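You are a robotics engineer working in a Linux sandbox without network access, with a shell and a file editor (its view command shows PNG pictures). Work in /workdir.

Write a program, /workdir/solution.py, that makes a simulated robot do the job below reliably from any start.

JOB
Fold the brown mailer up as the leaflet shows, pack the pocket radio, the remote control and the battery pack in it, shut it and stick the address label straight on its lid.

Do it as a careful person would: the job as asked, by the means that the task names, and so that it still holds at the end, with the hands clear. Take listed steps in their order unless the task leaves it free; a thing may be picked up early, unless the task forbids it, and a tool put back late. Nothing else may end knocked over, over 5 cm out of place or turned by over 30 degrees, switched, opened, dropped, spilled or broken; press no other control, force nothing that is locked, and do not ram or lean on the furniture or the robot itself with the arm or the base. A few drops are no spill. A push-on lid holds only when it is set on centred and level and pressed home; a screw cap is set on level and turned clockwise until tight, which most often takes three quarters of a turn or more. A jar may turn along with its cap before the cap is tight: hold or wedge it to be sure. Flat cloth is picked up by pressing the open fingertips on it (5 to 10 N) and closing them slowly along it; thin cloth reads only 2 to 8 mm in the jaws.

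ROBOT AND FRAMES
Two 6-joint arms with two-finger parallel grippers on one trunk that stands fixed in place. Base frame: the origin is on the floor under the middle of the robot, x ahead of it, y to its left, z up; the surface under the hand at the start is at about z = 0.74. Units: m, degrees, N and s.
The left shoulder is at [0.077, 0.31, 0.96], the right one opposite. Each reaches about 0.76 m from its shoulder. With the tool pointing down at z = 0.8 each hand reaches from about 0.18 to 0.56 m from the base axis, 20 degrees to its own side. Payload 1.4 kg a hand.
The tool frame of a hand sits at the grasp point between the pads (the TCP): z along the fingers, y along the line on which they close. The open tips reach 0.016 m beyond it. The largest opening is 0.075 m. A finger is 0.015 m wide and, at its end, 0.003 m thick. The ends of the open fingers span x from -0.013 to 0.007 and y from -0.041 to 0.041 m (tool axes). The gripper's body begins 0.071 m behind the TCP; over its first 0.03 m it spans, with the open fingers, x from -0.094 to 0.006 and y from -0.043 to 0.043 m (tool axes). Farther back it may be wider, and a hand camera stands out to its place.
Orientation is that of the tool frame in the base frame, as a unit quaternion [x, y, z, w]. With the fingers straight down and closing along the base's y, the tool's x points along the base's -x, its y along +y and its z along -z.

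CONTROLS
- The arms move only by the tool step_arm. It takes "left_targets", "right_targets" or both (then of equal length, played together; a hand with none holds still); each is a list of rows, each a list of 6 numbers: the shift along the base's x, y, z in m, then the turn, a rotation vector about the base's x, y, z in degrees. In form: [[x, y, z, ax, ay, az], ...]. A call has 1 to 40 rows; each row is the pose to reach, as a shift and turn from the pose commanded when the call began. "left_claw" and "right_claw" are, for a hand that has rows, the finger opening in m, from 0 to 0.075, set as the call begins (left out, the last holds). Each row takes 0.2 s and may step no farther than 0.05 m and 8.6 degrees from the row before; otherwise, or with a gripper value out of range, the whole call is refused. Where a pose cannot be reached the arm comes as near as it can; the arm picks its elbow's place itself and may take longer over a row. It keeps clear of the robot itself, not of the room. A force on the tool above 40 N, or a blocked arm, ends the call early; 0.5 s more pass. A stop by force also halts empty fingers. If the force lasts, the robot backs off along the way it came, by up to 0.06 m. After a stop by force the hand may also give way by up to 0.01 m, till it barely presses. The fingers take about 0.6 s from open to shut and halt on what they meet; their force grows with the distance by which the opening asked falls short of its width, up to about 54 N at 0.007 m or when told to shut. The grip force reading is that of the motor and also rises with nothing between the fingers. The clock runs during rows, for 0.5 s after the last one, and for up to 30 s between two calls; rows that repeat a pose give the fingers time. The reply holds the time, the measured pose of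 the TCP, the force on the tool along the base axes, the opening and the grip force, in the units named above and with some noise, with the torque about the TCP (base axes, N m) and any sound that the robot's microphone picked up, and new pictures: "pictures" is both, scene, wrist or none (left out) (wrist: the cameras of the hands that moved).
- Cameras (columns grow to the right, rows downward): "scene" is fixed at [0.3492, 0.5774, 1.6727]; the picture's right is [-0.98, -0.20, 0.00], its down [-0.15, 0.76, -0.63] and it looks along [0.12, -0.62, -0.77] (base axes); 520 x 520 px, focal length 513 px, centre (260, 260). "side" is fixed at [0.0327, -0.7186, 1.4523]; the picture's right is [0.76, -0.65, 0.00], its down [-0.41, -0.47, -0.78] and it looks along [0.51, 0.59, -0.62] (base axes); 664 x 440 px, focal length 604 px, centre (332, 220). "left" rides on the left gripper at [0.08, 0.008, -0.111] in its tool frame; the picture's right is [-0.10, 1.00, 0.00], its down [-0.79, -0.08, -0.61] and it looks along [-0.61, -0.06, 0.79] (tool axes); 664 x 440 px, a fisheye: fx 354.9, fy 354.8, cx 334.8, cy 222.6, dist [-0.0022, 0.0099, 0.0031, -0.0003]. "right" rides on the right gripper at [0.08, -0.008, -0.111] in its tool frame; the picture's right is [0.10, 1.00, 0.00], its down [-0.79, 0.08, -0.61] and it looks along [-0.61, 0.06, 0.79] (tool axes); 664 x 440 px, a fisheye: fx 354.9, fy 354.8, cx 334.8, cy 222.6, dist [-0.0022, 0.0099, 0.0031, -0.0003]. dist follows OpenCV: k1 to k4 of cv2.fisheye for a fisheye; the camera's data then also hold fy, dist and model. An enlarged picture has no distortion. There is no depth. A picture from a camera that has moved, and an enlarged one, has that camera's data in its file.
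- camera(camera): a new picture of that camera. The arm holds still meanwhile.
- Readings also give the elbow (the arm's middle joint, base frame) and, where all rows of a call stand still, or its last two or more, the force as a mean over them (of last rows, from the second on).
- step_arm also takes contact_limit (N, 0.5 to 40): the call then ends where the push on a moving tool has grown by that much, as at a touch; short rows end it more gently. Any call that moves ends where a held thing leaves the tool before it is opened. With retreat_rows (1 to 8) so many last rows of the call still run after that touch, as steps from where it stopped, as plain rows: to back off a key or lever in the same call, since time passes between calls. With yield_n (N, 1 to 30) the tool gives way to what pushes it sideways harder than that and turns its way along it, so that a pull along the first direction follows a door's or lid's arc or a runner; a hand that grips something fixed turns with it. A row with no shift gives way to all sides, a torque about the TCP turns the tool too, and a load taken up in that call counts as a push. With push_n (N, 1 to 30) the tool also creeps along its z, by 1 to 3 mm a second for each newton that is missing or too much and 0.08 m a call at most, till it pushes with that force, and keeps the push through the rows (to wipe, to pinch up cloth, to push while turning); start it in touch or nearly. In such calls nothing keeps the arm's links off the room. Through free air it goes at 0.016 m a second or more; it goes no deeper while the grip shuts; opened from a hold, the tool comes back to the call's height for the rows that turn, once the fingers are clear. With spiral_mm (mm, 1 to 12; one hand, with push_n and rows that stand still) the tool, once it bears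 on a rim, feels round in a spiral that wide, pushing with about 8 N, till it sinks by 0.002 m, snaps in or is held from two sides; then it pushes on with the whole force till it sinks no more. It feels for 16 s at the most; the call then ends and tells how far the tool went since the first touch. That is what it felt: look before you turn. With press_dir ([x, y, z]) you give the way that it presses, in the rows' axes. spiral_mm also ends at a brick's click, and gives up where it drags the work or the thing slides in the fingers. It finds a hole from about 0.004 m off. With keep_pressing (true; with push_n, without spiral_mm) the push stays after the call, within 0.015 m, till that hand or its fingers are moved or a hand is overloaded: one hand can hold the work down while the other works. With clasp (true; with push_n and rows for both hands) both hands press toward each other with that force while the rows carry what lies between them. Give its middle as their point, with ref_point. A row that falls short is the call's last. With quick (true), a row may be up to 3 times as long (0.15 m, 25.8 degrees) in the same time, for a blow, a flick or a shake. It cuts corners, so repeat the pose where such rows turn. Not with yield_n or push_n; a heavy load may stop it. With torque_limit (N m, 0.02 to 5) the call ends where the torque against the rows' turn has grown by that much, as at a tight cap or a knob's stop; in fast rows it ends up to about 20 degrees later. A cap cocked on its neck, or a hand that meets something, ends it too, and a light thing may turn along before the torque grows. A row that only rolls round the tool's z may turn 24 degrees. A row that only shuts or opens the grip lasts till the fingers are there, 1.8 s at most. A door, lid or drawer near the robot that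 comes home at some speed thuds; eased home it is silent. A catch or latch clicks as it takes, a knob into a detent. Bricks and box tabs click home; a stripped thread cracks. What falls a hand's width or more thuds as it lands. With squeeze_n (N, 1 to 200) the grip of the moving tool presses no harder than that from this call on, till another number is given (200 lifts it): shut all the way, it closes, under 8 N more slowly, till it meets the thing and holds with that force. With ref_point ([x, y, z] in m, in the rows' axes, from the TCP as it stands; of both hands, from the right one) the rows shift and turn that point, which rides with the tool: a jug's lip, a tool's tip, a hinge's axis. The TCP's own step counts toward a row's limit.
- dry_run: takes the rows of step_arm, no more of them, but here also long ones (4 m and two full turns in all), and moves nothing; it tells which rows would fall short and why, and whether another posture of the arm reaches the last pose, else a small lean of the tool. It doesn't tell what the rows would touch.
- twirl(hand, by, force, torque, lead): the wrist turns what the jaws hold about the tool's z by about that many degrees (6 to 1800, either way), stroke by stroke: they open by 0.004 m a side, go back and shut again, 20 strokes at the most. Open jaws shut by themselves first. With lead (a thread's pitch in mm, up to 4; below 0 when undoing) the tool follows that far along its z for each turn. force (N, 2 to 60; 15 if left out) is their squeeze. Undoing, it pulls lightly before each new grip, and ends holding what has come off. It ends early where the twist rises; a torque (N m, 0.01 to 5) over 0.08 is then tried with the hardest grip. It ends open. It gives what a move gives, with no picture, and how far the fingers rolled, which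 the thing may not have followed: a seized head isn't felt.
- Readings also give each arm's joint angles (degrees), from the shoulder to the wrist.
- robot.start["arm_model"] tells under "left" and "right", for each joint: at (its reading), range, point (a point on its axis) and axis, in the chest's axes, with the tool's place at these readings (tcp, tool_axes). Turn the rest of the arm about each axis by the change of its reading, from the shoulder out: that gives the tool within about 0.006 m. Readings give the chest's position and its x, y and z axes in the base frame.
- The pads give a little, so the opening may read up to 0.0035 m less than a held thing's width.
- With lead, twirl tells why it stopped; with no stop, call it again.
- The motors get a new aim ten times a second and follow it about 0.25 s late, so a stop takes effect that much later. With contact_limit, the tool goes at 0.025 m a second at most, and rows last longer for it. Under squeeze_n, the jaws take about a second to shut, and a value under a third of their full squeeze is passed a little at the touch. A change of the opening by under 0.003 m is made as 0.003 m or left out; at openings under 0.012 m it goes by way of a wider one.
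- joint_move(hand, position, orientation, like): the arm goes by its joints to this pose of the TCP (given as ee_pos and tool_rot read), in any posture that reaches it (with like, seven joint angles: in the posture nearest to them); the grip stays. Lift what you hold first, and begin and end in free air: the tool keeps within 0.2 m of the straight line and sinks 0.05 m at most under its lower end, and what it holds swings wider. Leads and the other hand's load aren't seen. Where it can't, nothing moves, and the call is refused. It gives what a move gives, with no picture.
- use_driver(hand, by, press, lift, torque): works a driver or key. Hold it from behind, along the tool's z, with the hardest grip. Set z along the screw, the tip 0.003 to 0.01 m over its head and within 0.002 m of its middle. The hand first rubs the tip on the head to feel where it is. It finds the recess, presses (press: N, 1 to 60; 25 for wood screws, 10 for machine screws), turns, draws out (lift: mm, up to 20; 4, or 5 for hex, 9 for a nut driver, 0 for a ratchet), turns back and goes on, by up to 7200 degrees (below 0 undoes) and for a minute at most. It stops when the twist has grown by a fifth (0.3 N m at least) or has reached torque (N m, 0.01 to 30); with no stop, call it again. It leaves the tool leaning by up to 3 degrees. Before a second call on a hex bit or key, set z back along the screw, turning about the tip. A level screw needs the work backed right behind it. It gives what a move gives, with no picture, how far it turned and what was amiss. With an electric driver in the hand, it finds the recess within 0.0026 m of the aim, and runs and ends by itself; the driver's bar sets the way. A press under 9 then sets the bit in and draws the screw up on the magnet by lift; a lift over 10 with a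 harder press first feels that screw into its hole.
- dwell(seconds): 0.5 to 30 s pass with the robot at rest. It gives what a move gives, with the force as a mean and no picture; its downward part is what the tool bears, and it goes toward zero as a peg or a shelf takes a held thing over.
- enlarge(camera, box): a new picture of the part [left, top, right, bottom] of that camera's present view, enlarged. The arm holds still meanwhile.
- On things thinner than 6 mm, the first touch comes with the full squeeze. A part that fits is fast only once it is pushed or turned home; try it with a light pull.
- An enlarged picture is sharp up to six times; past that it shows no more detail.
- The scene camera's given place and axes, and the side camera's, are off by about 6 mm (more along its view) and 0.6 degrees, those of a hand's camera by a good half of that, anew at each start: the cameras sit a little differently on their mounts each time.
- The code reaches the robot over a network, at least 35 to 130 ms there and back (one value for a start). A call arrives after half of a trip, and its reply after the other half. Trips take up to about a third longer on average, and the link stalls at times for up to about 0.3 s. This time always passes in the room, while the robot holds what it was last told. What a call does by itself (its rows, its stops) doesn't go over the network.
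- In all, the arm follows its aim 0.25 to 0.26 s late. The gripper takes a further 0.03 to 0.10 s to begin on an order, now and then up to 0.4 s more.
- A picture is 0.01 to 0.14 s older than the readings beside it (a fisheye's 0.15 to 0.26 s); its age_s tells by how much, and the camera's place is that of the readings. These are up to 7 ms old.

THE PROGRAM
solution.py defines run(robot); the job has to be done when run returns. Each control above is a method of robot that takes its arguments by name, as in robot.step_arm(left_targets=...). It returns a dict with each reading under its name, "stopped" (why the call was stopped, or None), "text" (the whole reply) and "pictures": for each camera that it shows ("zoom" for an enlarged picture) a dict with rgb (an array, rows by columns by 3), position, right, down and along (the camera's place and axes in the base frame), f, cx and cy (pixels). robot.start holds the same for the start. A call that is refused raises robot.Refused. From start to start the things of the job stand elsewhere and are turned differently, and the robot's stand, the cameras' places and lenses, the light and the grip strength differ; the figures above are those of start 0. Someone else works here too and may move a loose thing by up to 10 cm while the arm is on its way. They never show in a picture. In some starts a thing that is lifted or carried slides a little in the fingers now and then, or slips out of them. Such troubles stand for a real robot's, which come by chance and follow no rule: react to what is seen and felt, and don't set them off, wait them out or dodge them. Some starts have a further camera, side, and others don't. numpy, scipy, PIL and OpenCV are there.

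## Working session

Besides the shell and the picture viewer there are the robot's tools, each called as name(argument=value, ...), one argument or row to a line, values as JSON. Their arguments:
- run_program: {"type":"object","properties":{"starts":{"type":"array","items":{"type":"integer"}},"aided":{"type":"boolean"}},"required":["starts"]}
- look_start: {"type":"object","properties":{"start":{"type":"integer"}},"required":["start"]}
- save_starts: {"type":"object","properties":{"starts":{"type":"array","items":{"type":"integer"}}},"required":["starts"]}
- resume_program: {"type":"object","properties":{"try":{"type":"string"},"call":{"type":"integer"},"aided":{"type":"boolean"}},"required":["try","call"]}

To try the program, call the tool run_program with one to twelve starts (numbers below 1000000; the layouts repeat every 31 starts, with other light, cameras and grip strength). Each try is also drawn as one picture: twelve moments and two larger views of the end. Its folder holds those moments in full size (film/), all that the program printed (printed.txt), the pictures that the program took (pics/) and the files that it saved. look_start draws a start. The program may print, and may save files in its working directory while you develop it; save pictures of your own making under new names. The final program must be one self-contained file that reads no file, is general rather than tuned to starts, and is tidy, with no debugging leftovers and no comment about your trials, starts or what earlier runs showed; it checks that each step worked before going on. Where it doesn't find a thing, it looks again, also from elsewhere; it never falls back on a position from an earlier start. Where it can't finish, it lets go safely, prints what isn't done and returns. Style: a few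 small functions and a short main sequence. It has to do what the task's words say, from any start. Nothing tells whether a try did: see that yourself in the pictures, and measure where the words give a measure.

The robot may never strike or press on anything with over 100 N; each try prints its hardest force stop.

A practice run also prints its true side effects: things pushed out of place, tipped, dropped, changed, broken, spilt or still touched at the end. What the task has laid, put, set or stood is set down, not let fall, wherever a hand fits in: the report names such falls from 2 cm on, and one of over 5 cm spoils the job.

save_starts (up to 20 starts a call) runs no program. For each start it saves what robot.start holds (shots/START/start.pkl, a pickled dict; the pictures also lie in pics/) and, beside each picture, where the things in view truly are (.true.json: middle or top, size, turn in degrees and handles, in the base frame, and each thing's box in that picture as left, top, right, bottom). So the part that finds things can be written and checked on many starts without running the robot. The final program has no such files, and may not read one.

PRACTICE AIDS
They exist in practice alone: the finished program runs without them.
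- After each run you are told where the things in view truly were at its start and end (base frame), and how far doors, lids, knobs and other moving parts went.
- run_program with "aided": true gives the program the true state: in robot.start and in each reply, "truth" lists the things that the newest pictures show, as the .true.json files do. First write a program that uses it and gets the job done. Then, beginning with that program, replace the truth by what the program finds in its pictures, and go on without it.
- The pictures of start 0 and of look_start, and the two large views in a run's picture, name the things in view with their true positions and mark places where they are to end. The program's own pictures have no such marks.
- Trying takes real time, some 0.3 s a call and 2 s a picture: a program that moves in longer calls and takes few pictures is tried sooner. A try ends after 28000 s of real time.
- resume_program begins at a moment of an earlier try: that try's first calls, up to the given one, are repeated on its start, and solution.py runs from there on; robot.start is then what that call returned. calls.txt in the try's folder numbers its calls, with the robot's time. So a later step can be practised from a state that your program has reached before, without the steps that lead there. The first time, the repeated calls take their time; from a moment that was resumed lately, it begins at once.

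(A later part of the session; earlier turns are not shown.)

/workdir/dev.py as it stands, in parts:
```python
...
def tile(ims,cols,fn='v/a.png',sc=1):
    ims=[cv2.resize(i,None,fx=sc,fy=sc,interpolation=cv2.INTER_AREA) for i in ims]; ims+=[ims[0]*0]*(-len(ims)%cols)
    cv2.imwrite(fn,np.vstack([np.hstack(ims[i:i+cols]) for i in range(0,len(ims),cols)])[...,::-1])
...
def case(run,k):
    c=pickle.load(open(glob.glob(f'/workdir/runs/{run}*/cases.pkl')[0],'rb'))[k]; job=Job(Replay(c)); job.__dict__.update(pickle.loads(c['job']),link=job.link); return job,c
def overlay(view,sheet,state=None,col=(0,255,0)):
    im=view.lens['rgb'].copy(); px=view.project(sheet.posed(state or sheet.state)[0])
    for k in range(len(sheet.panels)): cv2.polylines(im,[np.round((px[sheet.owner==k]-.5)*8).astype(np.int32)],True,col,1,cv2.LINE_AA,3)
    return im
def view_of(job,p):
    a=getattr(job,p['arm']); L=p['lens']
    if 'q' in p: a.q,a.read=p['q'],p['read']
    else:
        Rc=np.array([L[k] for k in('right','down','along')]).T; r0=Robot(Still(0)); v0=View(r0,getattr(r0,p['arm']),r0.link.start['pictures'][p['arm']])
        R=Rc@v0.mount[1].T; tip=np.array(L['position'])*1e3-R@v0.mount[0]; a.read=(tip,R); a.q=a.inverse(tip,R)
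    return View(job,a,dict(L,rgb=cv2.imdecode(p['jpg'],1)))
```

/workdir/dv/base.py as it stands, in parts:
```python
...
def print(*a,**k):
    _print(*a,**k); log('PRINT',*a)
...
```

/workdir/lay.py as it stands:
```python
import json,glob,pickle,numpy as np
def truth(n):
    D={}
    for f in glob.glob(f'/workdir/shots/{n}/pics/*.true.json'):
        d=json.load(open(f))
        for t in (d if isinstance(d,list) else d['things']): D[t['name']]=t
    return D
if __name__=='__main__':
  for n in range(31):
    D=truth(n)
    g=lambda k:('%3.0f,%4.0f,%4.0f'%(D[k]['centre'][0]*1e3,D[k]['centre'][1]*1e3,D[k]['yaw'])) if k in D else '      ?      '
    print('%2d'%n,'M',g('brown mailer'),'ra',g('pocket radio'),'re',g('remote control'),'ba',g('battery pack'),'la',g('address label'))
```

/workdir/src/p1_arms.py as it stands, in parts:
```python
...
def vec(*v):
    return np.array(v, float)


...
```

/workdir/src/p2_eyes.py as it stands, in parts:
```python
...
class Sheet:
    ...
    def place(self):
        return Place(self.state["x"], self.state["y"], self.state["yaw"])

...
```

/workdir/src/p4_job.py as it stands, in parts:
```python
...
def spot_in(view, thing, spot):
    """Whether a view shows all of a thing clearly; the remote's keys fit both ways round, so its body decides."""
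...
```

```bash
cd /workdir; cat src/p6_sides.py
```

```text
# ---------------------------------------------------------------- ears and side walls

def beside(job, arm, x, z, lean, opening=0, force=(0, 0), y=-15, pitch=-28):
    """Aim for a hand's inner finger at its side wall; x and the force count outward and up."""
    s = arm.side
    return job.box.aim((s * x, y, z), closing_x(s, lean, pitch), (s * force[0], 0, force[1]), at=(0, s * opening / 2, 0))


def back_axes(angle):
    """Directions up the back wall and out of its inner face."""
    return vec(0, cos(angle), sin(angle)), vec(0, -sin(angle), cos(angle))


def grab_front(job, arm):
    """Take the upright front wall between the fingers."""
    angle = job.fold["front"]

    def aim(radius):
        return job.box.aim(FRONT + arm.side * 55 * X + radius * ray(angle), closing_y(arm.side, 90 - angle, -26))

    job.travel({arm: aim(120)}, claw=35)
    job.go(arm, aim(33), step=20)
    job.go(arm, claw=0, squeeze=200, rest=3)
    if arm.opening < 1:
        raise Trouble("the fingers missed the front wall")
    return Pinch(job, arm, -26)


def side_place(job, arm):
    """Where the mailer gives a hand room to work at its side."""
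    x, now = max(395, job.edge + 75), job.box.pose
    if arm is job.left:
        return x, roomy_y(job, x, -90, -70), -90
    things = neighbours(job)[:, :2]

    def merit(pose):
        job.mailer.put(*pose)
        aims = [beside(job, arm, *point, 50, y=-25) for point in ((270, 55), (250, 27), (215, 20))]
        room = headroom(job, arm, aims + [ear_aim(job, arm, 0, 20, shift=30 * X + 15 * Z)])
        card = job.mailer.posed(job.fold)[0]
        gap = np.linalg.norm(card[card[:, 2] < TABLE + 25, None, :2] - things, axis=2).min()
        return min(room, 15) + min(gap, 15) / 2 - abs(pose[1]) / 25 - abs(pose[2] + 90) / 5 - (pose[0] - x) / 10

    best = max(product((x, x + 20), range(-20, 141, 16), (-98, -90)), key=merit)
    job.mailer.put(*now)
    return best


def ear_aim(job, arm, angle, gap=6, push=0, shift=0):
    """Aim for the shut fingers behind a back ear that is folded by that angle."""
    out, (up, inward) = arm.side * X, back_axes(job.fold["back"])
    along, ahead = out * cos(angle) + inward * sin(angle), inward * cos(angle) - out * sin(angle)
    bearing = np.interp(angle, (0, 40, 80, 110, 140), (5, 15, 45, 62, 72))
    return job.box.aim(BACK + 95 * out + 30 * up + 37 * along - gap * ahead + shift,
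                       pointing(arm.side, np.interp(angle, (80, 140), (55, 42)), bearing, -X), push * ahead)


def fold_back_ear(job, arm, top):
    """Sweep a back ear round, well past square."""
    name, out, aim = arm.name + " back ear", arm.side * X, partial(ear_aim, job, arm)
    start = max(0, job.fold[name] - 10)
    job.travel({arm: aim(start, 20, shift=55 * out + 85 * Z)}, claw=0)
    job.go(arm, aim(start, 20, shift=30 * out + 15 * Z), aim(start, 20), step=20)
    job.go(arm, *[aim(angle, 6, 2.5) for angle in np.arange(start, 81, 10)],
           *[aim(angle, 4, 4) for angle in np.linspace(90, top, 6)], step=12, rest=10)
    job.go(arm, *map(aim, np.linspace(top, 65, 6)), aim(60, 20, shift=10 * out + 45 * Z), step=12)


def fold_front_ear(job, arm, top):
    """The same for a front ear, with the front wall held just short of upright."""
    name, out = arm.name + " front ear", arm.side * X
    start = job.fold[name]

    def aim(angle, height=34, push=0):
        across, inward = 30 * cos(angle) + 13 * sin(angle), 30 * sin(angle) - 9 * cos(angle)
        return job.box.aim(FRONT + (95 + across) * out + height * ray(83) + inward * ray(173), closing_y(arm.side, 7, -35),
                           push * (ray(173) * cos(angle) - out * sin(angle)))

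    job.travel({arm: aim(start - 30, 110)}, claw=0)
    job.go(arm, aim(start - 30), step=20)
    job.go(arm, *[aim(angle, push=2) for angle in np.linspace(start - 15, top, 12)], step=12, rest=4)
    job.go(arm, *map(aim, np.linspace(top, 65, 6)), aim(60, 110), step=12)


def raise_outer(job, arm, pinch):
    """Lift the mailer by its front wall, slip the fingers under the side panel and bend that up."""
    def aim(*where, **more):
        return beside(job, arm, *where, **more)

    held = pinch.aim(83, 8)
    job.travel({arm: aim(275, 120, 30)}, claw=0)
    job.move({pinch.arm: [held.slack(), held.shifted(50 * Z)], arm: [arm.aim, aim(270, 55, 50, y=-25)]})
    job.go(arm, aim(250, 27, 50, y=-25), aim(215, 20, 50, y=-25), step=15)
    job.move({pinch.arm: [held.slack(), held], arm: [aim(213, 32, 50, y=-20), aim(205, 55, 50)]}, step=10)
    job.go(arm, aim(182, 85, 50), aim(140, 92, 50, force=(-1.5, 0)), aim(100, 85, 50, force=(-2, 0)), step=15, rest=12)
    job.go(arm, aim(140, 90, 50), aim(190, 70, 50), aim(235, 110, 45), aim(220, 170, 35), step=20)
    job.expect(arm.name + " outer", 40, 15)
    job.expect(arm.name + " top", 3, 5)


def fold_side(job, arm):
    """Fold one side's ears in and its outer wall up, while the other hand holds the front wall."""
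    pinch = grab_front(job, job.other(arm))
    pinch.slide(*side_place(job, arm), 83)
    for part, fold, top in ("front ear", fold_front_ear, 158), ("back ear", fold_back_ear, 146):
        name = f"{arm.name} {part}"
        for more in 0, 6, 10:
            before = job.fold[name]
            if before < 74:
                fold(job, arm, top + more)
                job.expect(name, 80, 0)
                job.step_back(arm, claw=75)
                pinch.steady(83)
                job.expect(name, job.ear_angle(name) or before, 0)
        if job.fold[name] < 66:
            raise Trouble(f"the {name} would not fold")
    name = arm.name + " outer"
    if job.fold[name] < 28:
        raise_outer(job, arm, pinch)
    pinch.release()
    job.review({name: 0})
    if job.fold[name] < 28:
        raise Trouble(f"the {name} wall would not come up")


def roll_inner(job, arm, steady):
    """Stand the outer wall up and roll the inner wall over it, until both lie between the fingers."""
    def aim(x, *where, **more):
        return beside(job, arm, x, *where, y=np.interp(x, (100, 200), (6, -15)), pitch=np.interp(x, (100, 200), (-37, -28)), **more)

    def over(bend, push=2):
        x, z = min(89, 92 - 45 * sin(bend)), 70 + 45 * cos(bend) + np.interp(bend, (100, 150, 180), (0, 6, 8))
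        lean = np.interp(bend, (50, 90, 120, 150, 180), (50, 35, 22, 10, 0))
        return aim(x, z, lean, min(70, (100 - x) / cos(lean)), (-push * cos(bend), -push * sin(bend) - 1))

    job.travel({arm: aim(235, 165, 35)}, claw=0)
    if job.fold[arm.name + " top"] + job.fold[arm.name + " inner"] < 45:
        job.go(arm, aim(250, 100, 45), aim(240, 55, 50), aim(195, 50, 50), aim(180, 85, 50))
        job.go(arm, aim(140, 95, 50, force=(-1.5, 0)), aim(102, 105, 50, force=(-2, 0)), step=12)
    else:
        job.go(arm, aim(175, 108, 50, 70), claw=70)
    job.move({arm: [aim(102, 105, 50, 70, (-2, 0))], job.other(arm): [steady]}, claw={arm: 70}, step=12, rest=1)
    job.go(arm, aim(80, 104, 50, 70, (-2, 0)), over(55), step=12)
    job.go(arm, over(70), over(85), over(100), claw=60, step=12)
    for bends in (110, 120, 130), (140, 150, 160), (170, 180, 180):
        job.go(arm, *[over(bend, 0) for bend in bends], claw=0, squeeze=20, step=6, rest=2)


def seat_tabs(job, arm):
    """Squeeze the double wall and shear its inner layer down until the tabs click into their slots."""
    def shear(*stages, **options):
        for lean, push in stages:
            job.go(arm, beside(job, arm, 95 - .6 * lean, 31, lean, 0, (0, -push), 6, -37), rest=2, **options)

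    clicks = job.clicks
    for _ in range(3):
        shear((2, 0), (2, 0), claw=0, squeeze=200)
        if arm.opening > 12:
            shear((5, 0), (8, 0))
        shear((0, 0), claw=0, squeeze=20)
        shear((0, 8), (-4, 12), (-8, 12), (-12, 12), (-12, 18))
        shear((-6, 0), (3, 0), claw=24)
        if job.clicks > clicks:
            break
    shear((3, 0), claw=0, squeeze=200)
    shear((-2, 12), (-6, 15), (-10, 15))
    shear((-2, 0), claw=30)
    job.go(arm, beside(job, arm, 95, 120, 0))


def hold_back_ear(job, arm):
    """Draw the back wall upright by its folded ear; returns the aim that holds it firmly there."""
    start = job.fold["back"]

    def aim(wall, push=0, back=0, x=97):
        (up, inward), tool = back_axes(wall), closing_x(1, 0, 39 - wall)
        return job.box.aim(BACK + arm.side * x * X + 42 * up + 24 * inward - back * tool[:, 2], tool, (0, 0, -push),
                           (0, -arm.side * push / 25, 0))

    pinch = grab_front(job, job.other(arm))
    pinch.slide(max(400, job.fold["x"]), np.clip(job.fold["y"], -20, 50), -90, 85)
    job.travel({arm: aim(start, back=130, x=104)}, claw=35)
    job.go(arm, aim(start, back=50, x=104), aim(start, x=104), step=20)
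    job.go(arm, aim(start, x=100), claw=0, squeeze=200, rest=3)
    if arm.opening < 1:
        raise Trouble("the fingers missed the back ear")
    job.go(arm, *[aim(wall, 14 * share) for wall, share in np.linspace((start, 0), (82, 1), 8)[1:]], rest=2)
    job.expect("back", 82, 6)
    pinch.release()
    job.step_back(pinch.arm, claw=75)
    job.look(pinch.arm)
    return aim(88 + (82 - job.fold["back"]) / 2, 16)


def hold_side(job, arm, place, push):
    """Take a finished side wall between the fingers, slide the mailer to a place and bear down."""
    def aim(z, down=0):
        return beside(job, arm, 95, z, 0, force=(0, -down), y=-5, pitch=-45)

    job.travel({arm: aim(125)}, claw=35)
    job.go(arm, aim(35), step=20)
    job.go(arm, claw=0, squeeze=200, rest=3)
    if not 5 < arm.opening < 14:
        raise Trouble("the fingers missed the side wall")
    job.mailer.put(*place)
    job.go(arm, aim(35), aim(35, push), step=15, turn=4, rest=1)
    return arm.aim


def leave_side(job, arm):
    job.go(arm, arm.aim.slack())
    job.go(arm, claw=25, rest=1)
    job.go(arm, arm.aim.shifted(30 * Z - job.box.axes @ Y * 10), beside(job, arm, 96, 125, 0, y=-5, pitch=-38))


def lock_side(job, arm):
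    """Roll one inner wall over and lock it, while the other hand keeps the front and back walls up."""
    other, names = job.other(arm), [f"{arm.name} {part}" for part in ("outer", "top", "inner")]
    if job.fold[names[0]] > 80:
        return
    second = job.fold[other.name + " outer"] > 80
    steady = hold_side(job, other, side_place(job, arm), 12) if second else hold_back_ear(job, other)
    if second:
        job.step_back(arm, claw=75)
        job.look(arm)
    roll_inner(job, arm, steady)
    for name in names:
        job.expect(name, 90, 8)
    if not second:
        job.expect("back", 88, 4)
    seat_tabs(job, arm)
    leave_side(job, other)
    job.review(dict.fromkeys(names, 45) | ({} if second else {"back": 50}))
    if job.fold[names[0]] < 80:
        raise Trouble(f"the {arm.name} side wall did not lock")
    for name in *names, arm.name + " front ear", arm.name + " back ear":
        job.expect(name, 90, 0)
    for name in "front", "back":
        job.expect(name, 89, 0)
    job.expect("lid", 2, 4)


def fold_left(job):
    fold_side(job, job.left)


def fold_right(job):
    fold_side(job, job.right)


def lock_left(job):
    lock_side(job, job.left)


def lock_right(job):
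    lock_side(job, job.right)
```

```bash
cd /workdir; ./lw 131_start1 285 312 | cut -c1-200; ./lw 131_start8 218 244 | cut -c1-260
```

```text
 #285 roll_inner:1286 R[79 6 38]>[83 6 36] f[-2 0 -3] s5 other s8
 #286 roll_inner:1286 R[88 6 33]>[87 7 36] f[0 0 -2] s3 other s7
 #287 roll_inner:1286 R[95 6 33]>[86 7 37] f[1 0 -1] s4 other s7
 #288 seat_tabs:1297 R[94 6 31]>[88 7 39] f[1 1 -2] s3 other s8
 #289 seat_tabs:1297 R[94 6 31]>[88 7 39] o14.9 f[1 1 -2] s2 other s8
 #290 seat_tabs:1299 R[92 6 31]>[91 7 38] o9.9 f[-2 2 -5] s4 other s6
 #291 seat_tabs:1299 R[90 6 31]>[91 6 39] o10.1 f[-4 4 -8] s7 other s7
 #292 seat_tabs:1300 R[95 6 31]>[93 7 38] o9.2 f[0 0 -2] s6 other s7
 #293 seat_tabs:1301 R[95 6 31]>[93 6 36] o9.2 f[0 0 -10] s11 other s7
 #294 seat_tabs:1301 R[97 6 31]>[93 5 35] o9.7 f[1 0 -13] s15 other s7
 #295 seat_tabs:1301 R[100 6 31]>[94 5 35] o11.3 f[1 0 -12] s16 click, click other s6
 #296 seat_tabs:1301 R[102 6 31]>[95 5 35] o13.5 f[2 0 -11] s16 other s7
 #297 seat_tabs:1301 R[102 6 31]>[95 5 33] o13.7 f[2 0 -17] s23 other s6
 #298 seat_tabs:1302 R[99 6 31]>[97 -2 14] f[0 0 0] s2 !! stopped in row 2 (right hand): the force on the tool passed its limit at 40 N (the readings are from after the stop); the commanded pose is no
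PRINT lock_right: stopped in row 2 (right hand): the force on the tool passed its limit at 40 N (the readings are from after the stop); the commanded pose is now the measured one
 #299 withdraw:1819 L[-97 -5 35]>[-89 28 60] f[-1 -12 0] s1 
 #300 withdraw:1819 L[-97 -23 63]>[-89 15 89] f[-2 -23 9] s1 
 #301 withdraw:1819 L[-97 -37 77]>[-87 3 104] f[-2 -28 13] s3 
 #302 withdraw:1819 L[-97 -37 122]>[-87 3 149] f[-3 -34 17] s1 
 #303 withdraw:1819 L[-97 -37 167]>[-88 2 194] f[-3 -31 13] s2 
 #304 withdraw:1819 R[97 -2 14]>[99 -3 14] f[0 0 0] s1 
 #305 withdraw:1819 R[93 -16 44]>[97 -22 38] f[-1 0 2] s3 
 #306 withdraw:1819 R[91 -28 60]>[93 -33 55] f[0 0 2] s2 
 #307 withdraw:1819 R[91 -28 105]>[91 -32 99] f[0 0 2] s1 
 #308 withdraw:1819 R[91 -28 150]>[91 -33 144] f[0 0 2] s1 
 #309 L[-129 -34 150]>[-117 5 176] f[-6 -12 -4] s3 R[251 -34 150]>[255 -36 147] f[-2 1 0] s3 
LOOK 24 #311 m0.94 0.5s [393.7 121.5 -90.7] > [387 120.1 -92.8] err [5 1.1 0.2] li=3>5(4)~0
MARK 6 call 312 t 531.8 real 487 pics 56
STEP 6 pack
 #218 seat_tabs:1297 L[-94 6 31]>[-91 6 36] o13.5 f[-1 2 -3] s9 other s12
 #219 seat_tabs:1299 L[-92 6 31]>[-93 7 36] o10.8 f[2 3 -5] s5 other s14
 #220 seat_tabs:1299 L[-90 6 31]>[-94 7 36] o10.0 f[5 7 -10] s9 other s13
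 #221 seat_tabs:1300 L[-95 6 31]>[-95 8 36] o9.5 f[0 3 -4] s7 other s13
 #222 seat_tabs:1301 L[-95 6 31]>[-94 7 34] o9.5 f[0 2 -11] s13 other s12
 #223 seat_tabs:1301 L[-97 6 31]>[-95 6 32] o9.7 f[-1 -1 -11] s16 other s12
 #224 seat_tabs:1301 L[-100 6 31]>[-95 7 32] o10.8 f[-2 -2 -9] s18 click, click other s14
 #225 seat_tabs:1301 L[-102 6 31]>[-96 7 32] o12.7 f[-2 -2 -8] s17 other s14
 #226 seat_tabs:1301 L[-102 6 31]>[-95 6 31] o13.2 f[-2 -2 -14] s22 other s13
 #227 seat_tabs:1302 L[-99 6 31]>[-99 -6 11] f[0 0 -1] s1 !! stopped in row 2 (left hand): the force on the tool passed its limit at 40 N (the readings are from after the stop); the commanded pose is now the measured one stopped i
PRINT lock_left: stopped in row 2 (left hand): the force on the tool passed its limit at 40 N (the readings are from after the stop); the commanded pose is now the measured one
 #228 withdraw:1819 L[-99 -6 11]>[-101 -7 11] f[0 0 0] s1 other s1
 #229 withdraw:1819 L[-95 -20 41]>[-97 -28 37] f[0 1 1] s2 other s1
 #230 withdraw:1819 L[-92 -31 58]>[-94 -38 53] f[0 1 1] s2 other s1
 #231 withdraw:1819 L[-92 -31 103]>[-93 -36 100] f[0 1 1] s2 other s1
 #232 withdraw:1819 L[-92 -31 148]>[-93 -38 144] f[0 1 1] s1 other s0
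 #233 withdraw:1819 R[97 32 44]>[58 87 104] f[4 -17 -7] s2 
 #234 withdraw:1819 R[97 13 71]>[55 70 128] f[5 -20 -6] s2 
 #235 withdraw:1819 R[97 -1 84]>[54 62 136] f[0 -1 0] s3 !! right hand out of reach, approached as far as the arm can: row 2 (row 2: the arm would meet the other arm; short by 0.009 m and 0.0 degrees) 
 #236 withdraw:1819 R[54 62 181]>[53 61 136] f[0 0 0] s3 !! right hand out of reach, approached as far as the arm can: row 1 (row 1: the arm would meet the other arm; short by 0.022 m and 1.0 degrees) 
 #237 withdraw:1819 R[53 61 181]>[53 61 136] f[0 0 0] s3 !! right hand out of reach, approached as far as the arm can: row 1 (row 1: the arm would meet the other arm; short by 0.022 m and 1.0 degrees) 
 #238 withdraw:1819 R[53 61 181]>[53 61 136] f[0 0 0] s4 !! right hand out of reach, approached as far as the arm can: row 1 (row 1: the arm would meet the other arm; short by 0.022 m and 1.0 degrees) 
 #239 L[-190 -35 150]>[-191 -41 147] f[0 1 1] s2 R[190 -35 150]>[190 -36 155] f[0 0 -1] s2 
LOOK 19 #241 m0.89 0.6s [403.4 49.6 -90.2] > [420 56.8 -73] err [-7 3.8 -0] fr=81>88(?)~0 ba=88>90(?)~0 Lou=90>88(90)~1 Rou=43>93(?)~1 Lto=90>65(84)~6 Rto=4>22(1)~2 Lin=90>104(96)~20
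MARK 5 call 242 t 423.4 real 372 pics 45
STEP 5 lock_right
MARK 6 call 243 t 424.5 real 373 pics 45
STEP 6 pack
 #244 shift_box:1410 L[-140 2 100]>[-142 -2 97] f[2 3 -3] s2 R[140 2 100]>[140 -2 98] f[0 0 0] s1 
```

```bash
cd /workdir; cat src/p5_walls.py
```

```text
# ---------------------------------------------------------------- front and back wall

WALL = 67.5
FRONT, BACK = vec(0, -54, 1.3), vec(0, 54, 1.3)


def ray(angle):
    """Direction from the front hinge along a wall that is folded up by that angle."""
    return vec(0, -cos(angle), sin(angle))


def slide_flat(job, goal):
    """Clamp the flat mailer lightly by two of its ears, with fingertips on the table, and slide it."""
    way = [Place(*pose) for pose in np.linspace(job.box.pose, goal, 7)]

    def aim(arm, hold, place, gap=0, z=2, force=(0, 0, 0)):
        return place.aim((arm.side * (149 + gap), hold[0], z), closing_x(arm.side, *hold[1:]), force)

    def merit(arm, hold):
        aims = [aim(arm, hold, place, 12, z) for place in (way[0], way[-1]) for z in (2, 90)]
        return min(headroom(job, arm, aims), aims[0].tip[0] - job.edge - 10, 20) - (hold[1] + abs(hold[2])) / 20

    holds = {arm: max(product((-79, 79), (4, 20), (20, 0, -20, -40)), key=partial(merit, arm)) for arm in job.arms}
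    job.travel({arm: aim(arm, holds[arm], way[0], 12, 90) for arm in job.arms}, claw=0)
    job.press({arm: aim(arm, holds[arm], way[0], 12, 0) for arm in job.arms}, 3)
    level = {arm: job.tip(arm)[2] for arm in job.arms}
    job.both(lambda arm: [aim(arm, holds[arm], place, 0, level[arm], (-4 * arm.side, 0, -3)) for place in way], step=10, turn=3)
    job.both(lambda arm: [aim(arm, holds[arm], way[-1], gap, z) for gap, z in ((0, level[arm]), (4, 15), (12, 90))], step=20)
    job.mailer.put(*goal)


def lay_out(job):
    """Bring the flat mailer square before the robot, with its front wall on the table."""
    turn = np.interp(job.edge, (260, 350), (0, 14))
    x = max(job.edge + 135 + turn / 2, np.clip(job.fold["x"], 380, 400))
    job.review()
    for _ in range(4):
        before = {key: job.fold[key] for key in ("x", "y", "yaw")}
        goal = vec(x, roomy_y(job, x, -90 - turn, -75), -90 - turn)
        if (abs(goal - job.box.pose) < (10, 25, 8 - turn / 4)).all():
            return
        slide_flat(job, goal + (3, 0, 0))
        job.review(before)
    raise Trouble("the mailer would not slide into place")


def pry_front(job, along, pitch):
    """Grip the flat front wall between its hinge and its edge, and roll it up a little."""
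    arm, box, inner = job.right, job.box, vec(0, -37.5, 0)

    def aim(point, tilt, at, push=0, torque=0):
        return box.aim(point, closing_y(1, -tilt, pitch), (0, 0, -push), (torque, 0, 0), at)

    foot = vec(along, -49.5, 0)
    job.travel({arm: aim(foot + 70 * Z, -2, inner)}, claw=75)
    job.go(arm, aim(foot + 16 * Z, -2, inner))
    job.go(arm, aim(foot + 2 * Z, -2, inner), step=5)
    foot[2] = job.tip(arm, inner)[2]
    job.go(arm, aim(foot, -2, inner, 20, .75))
    job.go(arm, aim(foot, -2, .95 * inner, 20, .75), claw=WALL - 6, squeeze=16, rest=4)
    inner = inner * arm.opening / 75
    foot = job.tip(arm, inner)
    job.go(arm, *[aim(foot, tilt, inner, 20, -.2 * (tilt > -2)) for tilt in range(-2, 39, 2)], step=4, rest=3)
    job.go(arm, aim(foot, 38, inner), claw=75, rest=2)
    job.go(arm, aim(foot + (0, -10, 25), 38, inner), aim(foot + (0, -10, 70), 12, inner))


def pinch_front(job, along, pitch):
    """Close on the edge of the slanting front wall and follow it up; returns the radius of the pinch."""
    arm, box, start, lean = job.right, job.box, job.fold["front"], 15
    depth = (WALL * sin(start) - 4.7 + 6 * sin(pitch)) / cos(lean)

    def span(angle):
        return max(3, depth * cos(angle + lean) / sin(angle + lean) + 3)

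    def aim(angle, opening, gap=0):
        edge = FRONT + along * X + WALL * ray(angle)
        return box.aim(edge - depth * ray(90 - lean) + (opening / 2 - gap) * ray(180 - lean),
                       closing_y(1, lean, pitch), (0, 0, -3 * (angle > start)))

    opening = min(75, span(start) + 18)
    ready, back = aim(start, opening, 9), box.axes @ ray(90 - lean)
    job.travel({arm: ready.shifted(25 * back + 45 * Z)}, claw=opening)
    job.go(arm, ready.shifted(15 * back))
    job.go(arm, ready, step=3)
    job.go(arm, aim(start, span(start)), claw=0, squeeze=25, rest=3)
    if start < 46:
        job.go(arm, *[aim(angle, span(angle)) for angle in np.arange(start + 4, 50, 4)], step=6)
    job.go(arm, *[aim(angle, span(angle)) for angle in np.linspace(max(49, start), 75, 8)[1:]],
           claw=0, squeeze=200, step=6, rest=2)
    return min(WALL - 8, (job.tip(arm)[2] - 1.3) / sin(75))


def raise_front(job):
    """Work the front wall up until the right hand holds it deep between its fingers."""
    arm = job.right
    for attempt in range(12):
        along, angle = (60, 45, 70)[attempt % 3], job.fold["front"]
        if angle < 11:
            pry_front(job, along, (-20, -14, -26)[attempt % 3] - max(0, job.fold["x"] - 430) / 7)
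            job.expect("front", 12, 8)
        else:
            radius = pinch_front(job, 60, -20 if angle < 34 else -30)
            if arm.opening > 1 and angle >= 34:
                job.expect("front", 75, 6)
                return
            if arm.opening > 1:
                def aim(angle, roll, *load):
                    return job.box.aim(FRONT + 60 * X + radius * ray(angle), closing_y(1, roll, -20), *load)
                job.go(arm, *[aim(t, 86 - t, (0, 0, -5), (-.25, 0, 0)) for t in (80, 85, 90)], rest=15)
                job.go(arm, *[aim(t, 15) for t in (80, 70, 60, 50)])
            job.expect("front", 44 if arm.opening > 1 else angle)
            job.let_go(arm, 50, 50)
        job.review()
    raise Trouble("the front wall would not come up")


class Pinch:
    """A hand's hold on the front wall, by which it steadies, tilts or slides the mailer."""

    def __init__(self, job, arm, pitch):
        self.job, self.arm, self.pitch = job, arm, pitch
        self.along, self.radius = job.tip(arm)[0], (job.tip(arm)[2] - 1.3) / sin(job.fold["front"])

    def aim(self, angle, push=0, rest=87):
        return self.job.box.aim(FRONT + self.along * X + self.radius * ray(angle), closing_y(self.arm.side, 90 - angle, self.pitch),
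                                (0, 0, -push), (-.41 * np.radians(angle - rest), 0, 0))

    def slide(self, x, y, yaw, angle, rest=87):
        job = self.job
        job.go(self.arm, self.aim(angle, 0, rest))
        job.mailer.put(x, y, yaw)
        job.go(self.arm, self.aim(angle, 0, rest), step=12, turn=3)
        job.expect("front", angle, 4)
        self.steady(angle, rest)

    def steady(self, angle, rest=87):
        """Bear down, and have the other hand see where the mailer has come to lie."""
        self.job.go(self.arm, self.aim(angle, 10, rest), rest=1)
        self.job.look(self.job.other(self.arm))
        self.along = self.job.tip(self.arm)[0]

    def release(self):
        """Bend the wall past upright, to make good what its crease has lost, and let it go."""
        self.job.go(self.arm, self.aim(95, 5), rest=8)
        self.job.go(self.arm, self.aim(87))
        self.job.let_go(self.arm, 30, 100)
        self.job.expect("front", 86, 5)


def hold_down(job, point):
    """Pin a flat panel to the table with the left hand, which leans out of the right one's way."""
    aim = job.box.aim((*point, 3), pointing(-1, 42, 5, Y))
    job.travel({job.left: aim.shifted(job.box.axes @ (-40, 0, 125))}, claw=0)
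    job.go(job.left, aim.shifted(90 * Z))
    job.press({job.left: aim}, 18)


def raise_back(job):
    """Crease the back wall: pin the lid, and carry the base up and over by the front wall."""
    arm, pinch = job.right, Pinch(job, job.right, -30)
    x = max(375, job.edge + 20) - 54
    pinch.slide(x, roomy_y(job, x, -95, -75), -95, 80, 50)
    hold_down(job, (-50, 155))
    box, pinned, hinge, extra = job.box, job.tip(job.left)[1], BACK + pinch.along * X, 0

    def aim(lift, effort=1):
        wall = np.interp(lift, (0, 10, 50, 90, 145), (82, 86, 102, 106, 114))
        force = effort * ((np.interp(lift, (0, 50, 90, 145), (1, 3, 5.5, 6.5)) + extra) * ray(lift + 90)
                          - np.interp(lift, (5, 20, 50), (0, 6, 9)) * ray(lift))
        lever = pinch.radius * ray(wall)
        return box.aim(hinge + 106 * ray(lift) + lever, closing_y(1, 90 - wall, -30), force, np.cross(force, lever) / 1e3)

    job.go(arm, aim(0, 0), aim(6, 0))
    for low, high in zip((6, 20, 35, 50, 65, 80, 95, 105), (20, 35, 50, 65, 80, 95, 105, 112)):
        job.go(arm, *map(aim, np.linspace(low, high, 4)[1:]))
        hinge[1] = BACK[1] + job.tip(job.left)[1] - pinned
        _, y, z = box.axes.T @ arm.pose()[1][:, 2]
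        _, y, z = job.tip(arm) - pinch.radius * ray(np.degrees(np.arctan2(-z, y))) - hinge
        extra = np.clip(extra + .4 * (high - np.degrees(np.arctan2(z, -y))), -4, 8)
        if arm.opening < 1:
            raise Trouble("the front wall slipped from the fingers")
    job.go(arm, aim(112), rest=15)
    extra = 0
    job.go(arm, *[aim(lift, max(0, lift - 50) / 70) for lift in range(105, 44, -5)])
    job.go(job.left, job.left.aim.slack(), job.left.aim.shifted(50 * Z), job.left.aim.shifted(box.axes @ (-100, -15, 107)),
           job.left.aim.shifted(box.axes @ (-170, -115, 130)))
    x = max(385, job.edge + 75)
    goal = x, roomy_y(job, x, -92, -75), -92
    box = Place(*(box.pose + goal) / 2)
    job.go(arm, *[aim(lift, 0) for lift in range(40, -1, -5)])
    job.mailer.put(*box.pose)
    job.expect("back", 49, 10)
    job.step_back(job.left)
    pinch.slide(*goal, 80, 55)
    if job.fold["back"] < 38:
        raise Trouble("the back wall did not take its crease")


def overbend_front(job):
    """Press the front wall nearly flat on the base, so that it springs back to upright."""
    arm, along, outer = job.right, job.tip(job.right)[0], vec(0, 17, 0)
    hold_down(job, (-55, 28))
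    pin = job.left.aim

    def push(angle, effort=1):
        return effort * .41 * np.radians(.42 * angle + 9.3) / .052 * ray(angle + 90)

    def aim(angle, effort=1, more=0):
        point = FRONT + along * X + 52 * ray(angle) + (1.3 + max(0, 15.5 * cos(angle))) * ray(angle - 90)
        return job.box.aim(point, closing_y(1, 0, -35), push(angle, effort) - more * Z, at=outer)

    def sweep(angles, efforts, **options):
        job.move({arm: list(map(aim, angles, efforts)),
                  job.left: [pin._replace(load=pin.load - np.r_[job.box.axes @ (push(*a) * (.6, .6, 0)), 0, 0, 0])
                             for a in zip(angles, efforts)]}, **options)

    sweep([80], [1], claw={arm: 34}, rest=1)
    sweep(np.linspace(85, 170, 15), np.ones(15), rest=1)
    for more in (5, 10, 14, 18, 22):
        if arm.strain < 32:
            job.go(arm, aim(170, 1, more), rest=3)
    job.go(arm, rest=12)
    angles = np.linspace(165, 76, 16)
    sweep(angles, np.clip((angles - 88) / 77, 0, 1))
    job.move({arm: [arm.aim.shifted(60 * Z)], job.left: [pin.slack(), pin.shifted(90 * Z), pin.shifted(job.box.axes @ (-130, -20, 130))]})
    job.expect("front", 87, 8)
    for side in job.arms:
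        job.expect(side.name + " front ear", -45, 0)
    job.review()
    if job.fold["front"] < 80:
        raise Trouble("the front wall does not stay up")


def raise_walls(job):
    if job.fold["front"] < 11:
        lay_out(job)
    raise_front(job)
    if job.fold["back"] < 38:
        raise_back(job)
    overbend_front(job)
```

```bash
cd /workdir; W=200 ./lg 131_start6 | grep -v NEAR; ./lw 131_start6 132 141 | cut -c1-200; grep NEAR runs/131_start5/log.txt | sed -n 8,18p | cut -c1-150; cat > /tmp/t1.py <<'E'
from dev import *
job,c=case('131_start5',1)
ims=[]
for p in c['seen'][:6]:
    v=view_of(job,p); t=job.label; r=spot_in(v,t,vec(480,-410)); im=overlay(v,t); im[v.clear<.5]=(im[v.clear<.5]*.6+(0,0,100)).astype(np.uint8); print(r,t.place.pose,getattr(t,'match',0))
    ims.append(im)
tile(ims,3,sc=.7)
E
python3 /tmp/t1.py
```

```text
STEP 0 survey
FIND 0 2 pocket radio [394. 155.4 -112.] [7. 2.4 0.]
FIND 0 2 remote control [481.2 202.2 -95.] [4.2 2.2 0.]
FIND 0 2 battery pack [556.9 165.9 -61.4] [7.9 3.9 0.6]
FIND 1 5 address label [485.2 -515.4 -93.9] [6.2 0.6 0.1]
MARK 1 call 36 t 46.6 real 58 pics 21
STEP 1 raise_walls
LOOK 2 #39 lay_out:933 m0.97 [433.6 -140.4 -68.7] > [434.2 -141. -68.8] err [5.2 1. 0.2] 
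LOOK 3 #48 lay_out:940 m0.96 [441.1 -161. -96.2] > [449.3 -148.4 -93.5] err [5.3 0.6 0.5] 
LOOK 4 #57 lay_out:940 m0.96 [441.1 -168.4 -96.2] > [445.7 -162.7 -94.2] err [5.7 0.3 -0.2] 
LOOK 5 #68 raise_front:1011 m0.96 [445.7 -162.7 -94.2] > [445.1 -162.6 -94.3] err [6.1 0.4 -0.3] 
LOOK 6 #79 raise_front:1011 m0.97 [445.1 -162.6 -94.3] > [443.3 -162.8 -94.4] err [5.3 0.2 0.6] fr=12>13(14)
LOOK 7 #92 raise_front:1011 m0.96 [443.3 -162.8 -94.4] > [443.6 -160.9 -94.2] err [5.6 0.1 -0.2] fr=44>49(49)
LOOK 8 #101 steady:1037<slide:1032<raise_back:1060 m0.99 [321. -160.9 -95.] > [315.2 -162.3 -95.9] err [6.2 -0.3 0.1] fr=80>80(80)
LOOK 9 #124 steady:1037<slide:1032<raise_back:1092 m0.99 [385. -162.3 -92.] > [383.2 -160.4 -92.2] err [6.2 2.6 -0.2] fr=80>75(80) ba=49>49(46)
LOOK 10 #142 overbend_front:1127 m0.63 [383.2 -160.4 -92.2] > [395.4 -167.3 -82.8] err [2.4 3.7 -0.8] fr=87>140(76) ba=49>47(?) Lfrea=-45>-45(-1) Rfrea=-45>-45(-1)
MARK 2 call 143 t 240.2 real 200 pics 37
STEP 2 fold_left
PRINT fold_left: the right arm can't reach [440. -217. 819.]
LOOK 11 #146 m0.88 [395.4 -167.3 -82.8] > [394.9 -168.9 -82.3] err [1.9 2.1 -0.3] fr=140>154(76) ba=47>50(?) Lfrea=-45>-45(-1) Rfrea=-45>-45(-1)
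PRINT fold_left: the right arm can't reach [456. -216. 794.]
LOOK 12 #149 m0.91 [394.9 -168.9 -82.3] > [395.1 -168.9 -82.3] err [2.1 2.1 -0.3] fr=154>158(76) ba=50>50(?) Lfrea=-45>-45(-1) Rfrea=-45>-45(-1)
PRINT fold_left: the right arm can't reach [459. -216. 787.]
LOOK 13 #152 m0.90 [395.1 -168.9 -82.3] > [395.2 -169. -82.3] err [2.2 2. -0.3] fr=158>157(76) ba=50>50(?) Lfrea=-45>-45(-1) Rfrea=-45>-45(-1)
PRINT fold_left: the right arm can't reach [458. -216. 789.]
LOOK 14 #155 m0.88 [395.2 -169. -82.3] > [395.1 -169.3 -82.3] err [2.1 1.7 -0.3] fr=157>157(76) ba=50>50(?) Lfrea=-45>-45(-1) Rfrea=-45>-45(-1)
PRINT fold_left: the right arm can't reach [458. -216. 788.]
PRINT FAILED 2 fold_left the right arm can't reach [458. -216. 788.]
FAILED the right arm can't reach [458. -216. 788.]
END [393. -171. -82.] Rfrea=-1 Rou=0 Rto=-0 Lin=-0 Rbaea=0 fr=76 Rin=-0 Rwi=0 Lto=-0 Lfrea=-1 adla[354. 37. 75.]-12 pora[-322. 39. 8.]-30 reco[-356. 135. 8.]-13 bapa[-308. 201. 8.]+20
 #132 overbend_front:1119 R[64 14 12]>[67 -2 19] f[-5 8 -29] s23 other s19
 #133 overbend_front:1119 R[64 14 12]>[67 -2 18] f[-5 8 -34] s26 other s16
 #134 overbend_front:1119 R[64 14 12]>[67 -2 17] f[-5 8 -38] s31 other s18
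 #135 overbend_front:1119 R[64 14 12]>[67 -4 14] f[-4 8 -40] s31 other s18
 #136 overbend_front:1119 R[64 14 12]>[68 -7 13] f[-4 8 -44] s34 other s17
 #137 overbend_front:1120 R[64 14 12]>[68 -7 13] f[-4 8 -44] s35 other s17
 #138 sweep:1111 R[64 -54 51]>[64 -55 51] f[0 0 0] s3 L[-55 28 6]>[-55 31 1] f[-3 -2 -15] s16 
 #139 overbend_front:1123 R[64 -54 111]>[63 -55 111] f[0 0 1] s2 L[-185 8 136]>[-183 9 135] f[-1 -1 1] s3 
 #140 overbend_front:1127 L[-250 -35 150]>[-249 -35 148] f[-2 0 2] s2 R[130 -35 150]>[130 -36 151] f[0 1 -1] s3 
LOOK 10 #142 overbend_front:1127 m0.63 1.6s [383.2 -160.4 -92.2] > [395.4 -167.3 -82.8] err [2.4 3.7 -0.8] fr=87>140(76)~0 ba=49>47(?)~1
MARK 2 call 143 t 240.2 real 200 pics 37
STEP 2 fold_left
PRINT fold_left: the right arm can't reach [440 -217 819]
NEAR 0 spot_in:830<find:847<survey:862 True [ 98.8 178.4] -57 m0.21
NEAR 0 spot_in:830<find:847<survey:862 True [194.2  47.5] -119 m0.93
NEAR 0 spot_in:830<find:847<survey:862 True [-14.9 150.3] -118 m0.66
NEAR 0 spot_in:830<find:847<survey:862 True [83.1 41.9] -80 m0.33
NEAR 0 spot_in:830<find:847<survey:862 True [124.  189.7] -118 m0.59
NEAR 0 spot_in:830<find:847<survey:862 True [202.  40.] -87 m0.00
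NEAR 0 spot_in:830<find:847<survey:862 True [186.3 199.2] -58 m0.09
NEAR 2 spot_in:830<find:847<survey:861 True [-87.6   2.2] -102 m0.91
NEAR 2 spot_in:830<find:847<survey:861 True [  0.9 -17.3] -98 m0.91
NEAR 2 spot_in:830<find:847<survey:861 True [ 87.4 -35.8] -100 m0.60
NEAR 2 spot_in:830<find:847<survey:861 False [106.  96.] -140 m0.91
False [ 515.65 -348.81 -117.56] 0.7321428571428571
False [ 513.55 -349.13 -117.09] 0.71875
False [ 508.84 -271.62  -56.68] 0.20833333333333334
False [ 514.25 -352.45 -119.  ] 0.9302325581395349
False [ 515.09 -349.69 -117.62] 0.65625
False [ 684. -334.  -91.] 0.0
```

View /workdir/v/a.png

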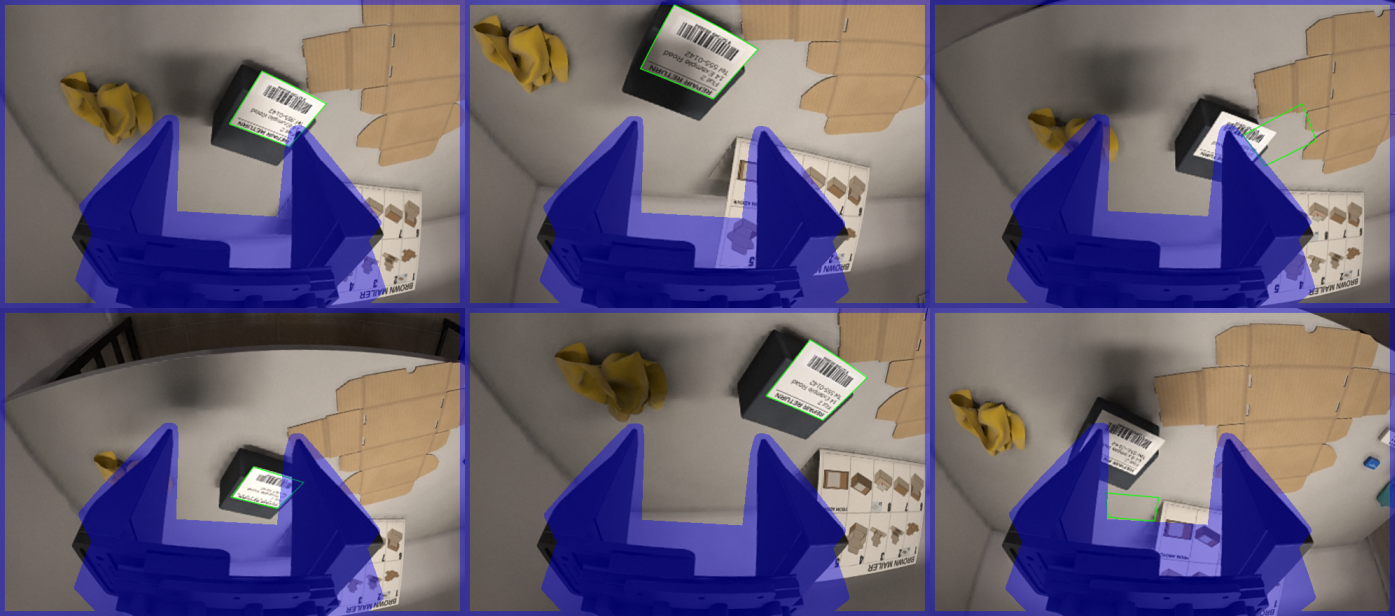

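```bash
cd /workdir; ./lw 131_start6 102 132 | cut -c1-190; echo; grep -E "overbend_front|sweep" runs/131_start7/log.txt | sed 's/  */ /g' | cut -c1-170
```

```text
 #102 hold_down:1051 L[-90 155 128]>[-86 154 126] f[0 0 0] s7 other s3
 #103 hold_down:1052 L[-50 155 93]>[-48 156 91] f[1 1 -1] s6 other s3
 #104 press:792 L[-50 155 18]>[-48 156 17] f[1 1 -1] s1 other s3
 #105 press:793 L[-50 155 1]>[-47 157 7] f[2 1 -2] s2 other s2
 #106 press:794 L[-50 155 7]>[-50 156 2] f[-2 -2 -16] s17 other s2
 #107 raise_back:1071 R[62 -53 31]>[62 -55 32] o2.0 f[0 0 1] s3 other s17
 #108 raise_back:1073 R[62 -46 56]>[63 -47 57] o2.0 f[-1 7 -3] s10 other s17
 #109 raise_back:1073 R[62 -31 81]>[64 -36 82] o2.0 f[-2 9 -6] s8 other s16
 #110 raise_back:1073 R[62 -10 101]>[68 -20 102] o2.0 f[-2 10 -8] s8 other s16
 #111 raise_back:1073 R[62 15 115]>[69 -3 118] o2.0 f[-2 13 -9] s10 other s16
 #112 raise_back:1073 R[62 43 124]>[66 65 125] o2.0 f[-1 8 -7] s7 other s18
 #113 raise_back:1073 R[62 71 125]>[66 76 124] o2.0 f[-1 5 -9] s8 other s16
 #114 raise_back:1073 R[62 90 121]>[66 84 122] o2.0 f[-1 4 -11] s9 other s16
 #115 raise_back:1073 R[62 103 117]>[64 105 117] o2.0 f[-1 2 -11] s8 other s16
 #116 raise_back:1080 R[62 103 117]>[64 107 116] o2.0 f[-1 2 -10] s9 other s15
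 #117 raise_back:1082 R[62 -15 94]>[66 -14 95] o2.0 f[-1 0 -1] s5 other s17
 #118 raise_back:1083 L[-220 40 137]>[-220 40 138] f[1 0 0] s4 
 #119 raise_back:1088 R[60 -15 20]>[59 -14 20] o2.0 f[0 -1 1] s3 
 #120 raise_back:1091 L[-255 -4 150]>[-253 -3 151] f[-1 0 1] s3 
 #121 slide:1028 R[62 -57 20]>[61 -52 22] o2.0 f[1 -2 2] s2 
 #122 slide:1030 R[62 -57 20]>[61 -58 20] o2.0 f[0 -1 1] s4 
 #123 steady:1036 R[62 -57 20]>[62 -61 16] o2.0 f[1 -2 -5] s7 
LOOK 9 #124 steady:1037 m0.99 0.2s [385 -162.3 -92] > [383.2 -160.4 -92.2] err [6.2 2.6 -0.2] fr=80>75(80)~0
 #125 hold_down:1051 L[-95 28 128]>[-95 30 127] f[0 0 0] s6 other s7
 #126 hold_down:1052 L[-55 28 93]>[-54 29 92] f[0 0 0] s6 other s7
 #127 press:792 L[-55 28 18]>[-54 27 17] f[0 0 0] s2 other s8
 #128 press:793 L[-55 28 1]>[-54 28 6] f[2 1 -2] s4 other s7
 #129 press:794 L[-55 28 6]>[-57 27 2] f[-1 -1 -16] s19 other s7
 #130 sweep:1111 R[64 -50 52]>[67 -33 54] f[-1 3 2] s3 L[-55 28 6]>[-56 27 1] f[-3 -5 -15] s18 
 #131 sweep:1111 R[64 14 12]>[67 -1 19] f[-5 8 -24] s19 L[-55 28 6]>[-55 30 1] f[-3 -3 -15] s18 
 #132 overbend_front:1119 R[64 14 12]>[67 -2 19] f[-5 8 -29] s23 other s19

 #108 t174 hold_down:1051<overbend_front:1100 L[-95 28 128]>[-93 29 128] o0.0 f[0 0 0] s5 other s9
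 #109 t175 hold_down:1052<overbend_front:1100 L[-55 28 93]>[-55 28 93] o0.0 f[0 0 0] s5 other s9
 #110 t176 press:792<hold_down:1053<overbend_front:1100 L[-55 28 18]>[-55 27 18] o0.0 f[0 0 0] s2 other s8
 #111 t178 press:793<hold_down:1053<overbend_front:1100 L[-55 28 1]>[-55 26 6] o0.0 f[ 2 1 -3] s5 other s8
 #112 t179 press:794<hold_down:1053<overbend_front:1100 L[-55 28 6]>[-57 25 2] o0.0 f[ -1 -1 -16] s19 other s6
 #113 t181 sweep:1111<overbend_front:1115 R[ 66 -50 52]>[ 70 -38 52] o34.3 f[-1 4 2] s3 L[-55 28 6]>[-55 24 1] o0.0 f[ -3 -5 -15] s16 
 #114 t184 sweep:1111<overbend_front:1116 R[66 14 12]>[65 22 31] o34.3 f[ -6 7 -25] s22 L[-55 28 6]>[-55 27 1] o0.0 f[ -4 -3 -15] s17 
 #115 t186 overbend_front:1119 R[66 14 12]>[65 25 22] o34.3 f[ -3 4 -24] s19 other s17
 #116 t188 overbend_front:1119 R[66 14 12]>[66 26 21] o34.3 f[ -2 5 -28] s26 other s16
 #117 t189 overbend_front:1119 R[66 14 12]>[66 24 19] o34.3 f[ -2 5 -31] s29 other s15
 #118 t190 overbend_front:1119 R[66 14 12]>[67 21 15] o34.3 f[ -2 5 -34] s32 other s16
 #119 t192 overbend_front:1119 R[66 14 12]>[67 21 14] o34.3 f[ -2 5 -38] s33 other s15
 #120 t195 overbend_front:1120 R[66 14 12]>[67 21 14] o34.3 f[ -2 5 -38] s33 other s16
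 #121 t199 sweep:1111<overbend_front:1122 R[ 66 -54 51]>[ 68 -54 51] o34.0 f[-1 0 0] s3 L[-55 28 6]>[-55 27 2] o0.0 f[ -3 -2 -15] s16 
 #122 t202 overbend_front:1123 R[ 66 -54 111]>[ 68 -55 110] o34.0 f[-1 0 0] s2 L[-185 8 136]>[-185 9 135] o0.0 f[-1 0 0] s4 
 #123 t206 overbend_front:1127 L[-190 -33 150]>[-192 -34 149] o75.1 f[0 0 0] s3 R[190 -33 150]>[190 -34 150] o74.8 f[0 0 0] s2 
LOOK 9 #125 overbend_front:1127 m0.94 0.3s [383. -93.6 -92. ] > [ 390. -100.7 -85.8] err [1. 0.3 0.2] fr=87>88(?)~1 ba=51>52(?)~0 Lfrea=-45>-45(-45)~0 Rfrea=-45>-45(-45)~
```

```bash
cd /workdir; ls runs/131_start6/film; python3 - <<'E'
import cv2,glob,numpy as np
fs=sorted(glob.glob('/workdir/runs/131_start6/film/*.png'))
ims=[cv2.imread(f) for f in fs if cv2.imread(f).shape[:2]==(520,520)][-4:]
cv2.imwrite('/workdir/v/a.png',np.hstack([i[100:480,60:440] for i in ims]))
E
```

```text
00_0s.png
01_18s.png
02_43s.png
03_60s.png
04_77s.png
05_94s.png
06_109s.png
07_132s.png
08_158s.png
09_186s.png
10_222s.png
11_246s.pngTraceback (most recent call last):
  File "<stdin>", line 4, in <module>
    return _nx.concatenate(arrs, 1, dtype=dtype, casting=casting)
           ~~~~~~~~~~~~~~~^^^^^^^^^^^^^^^^^^^^^^^^^^^^^^^^^^^^^^^
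ValueError: need at least one array to concatenate
```

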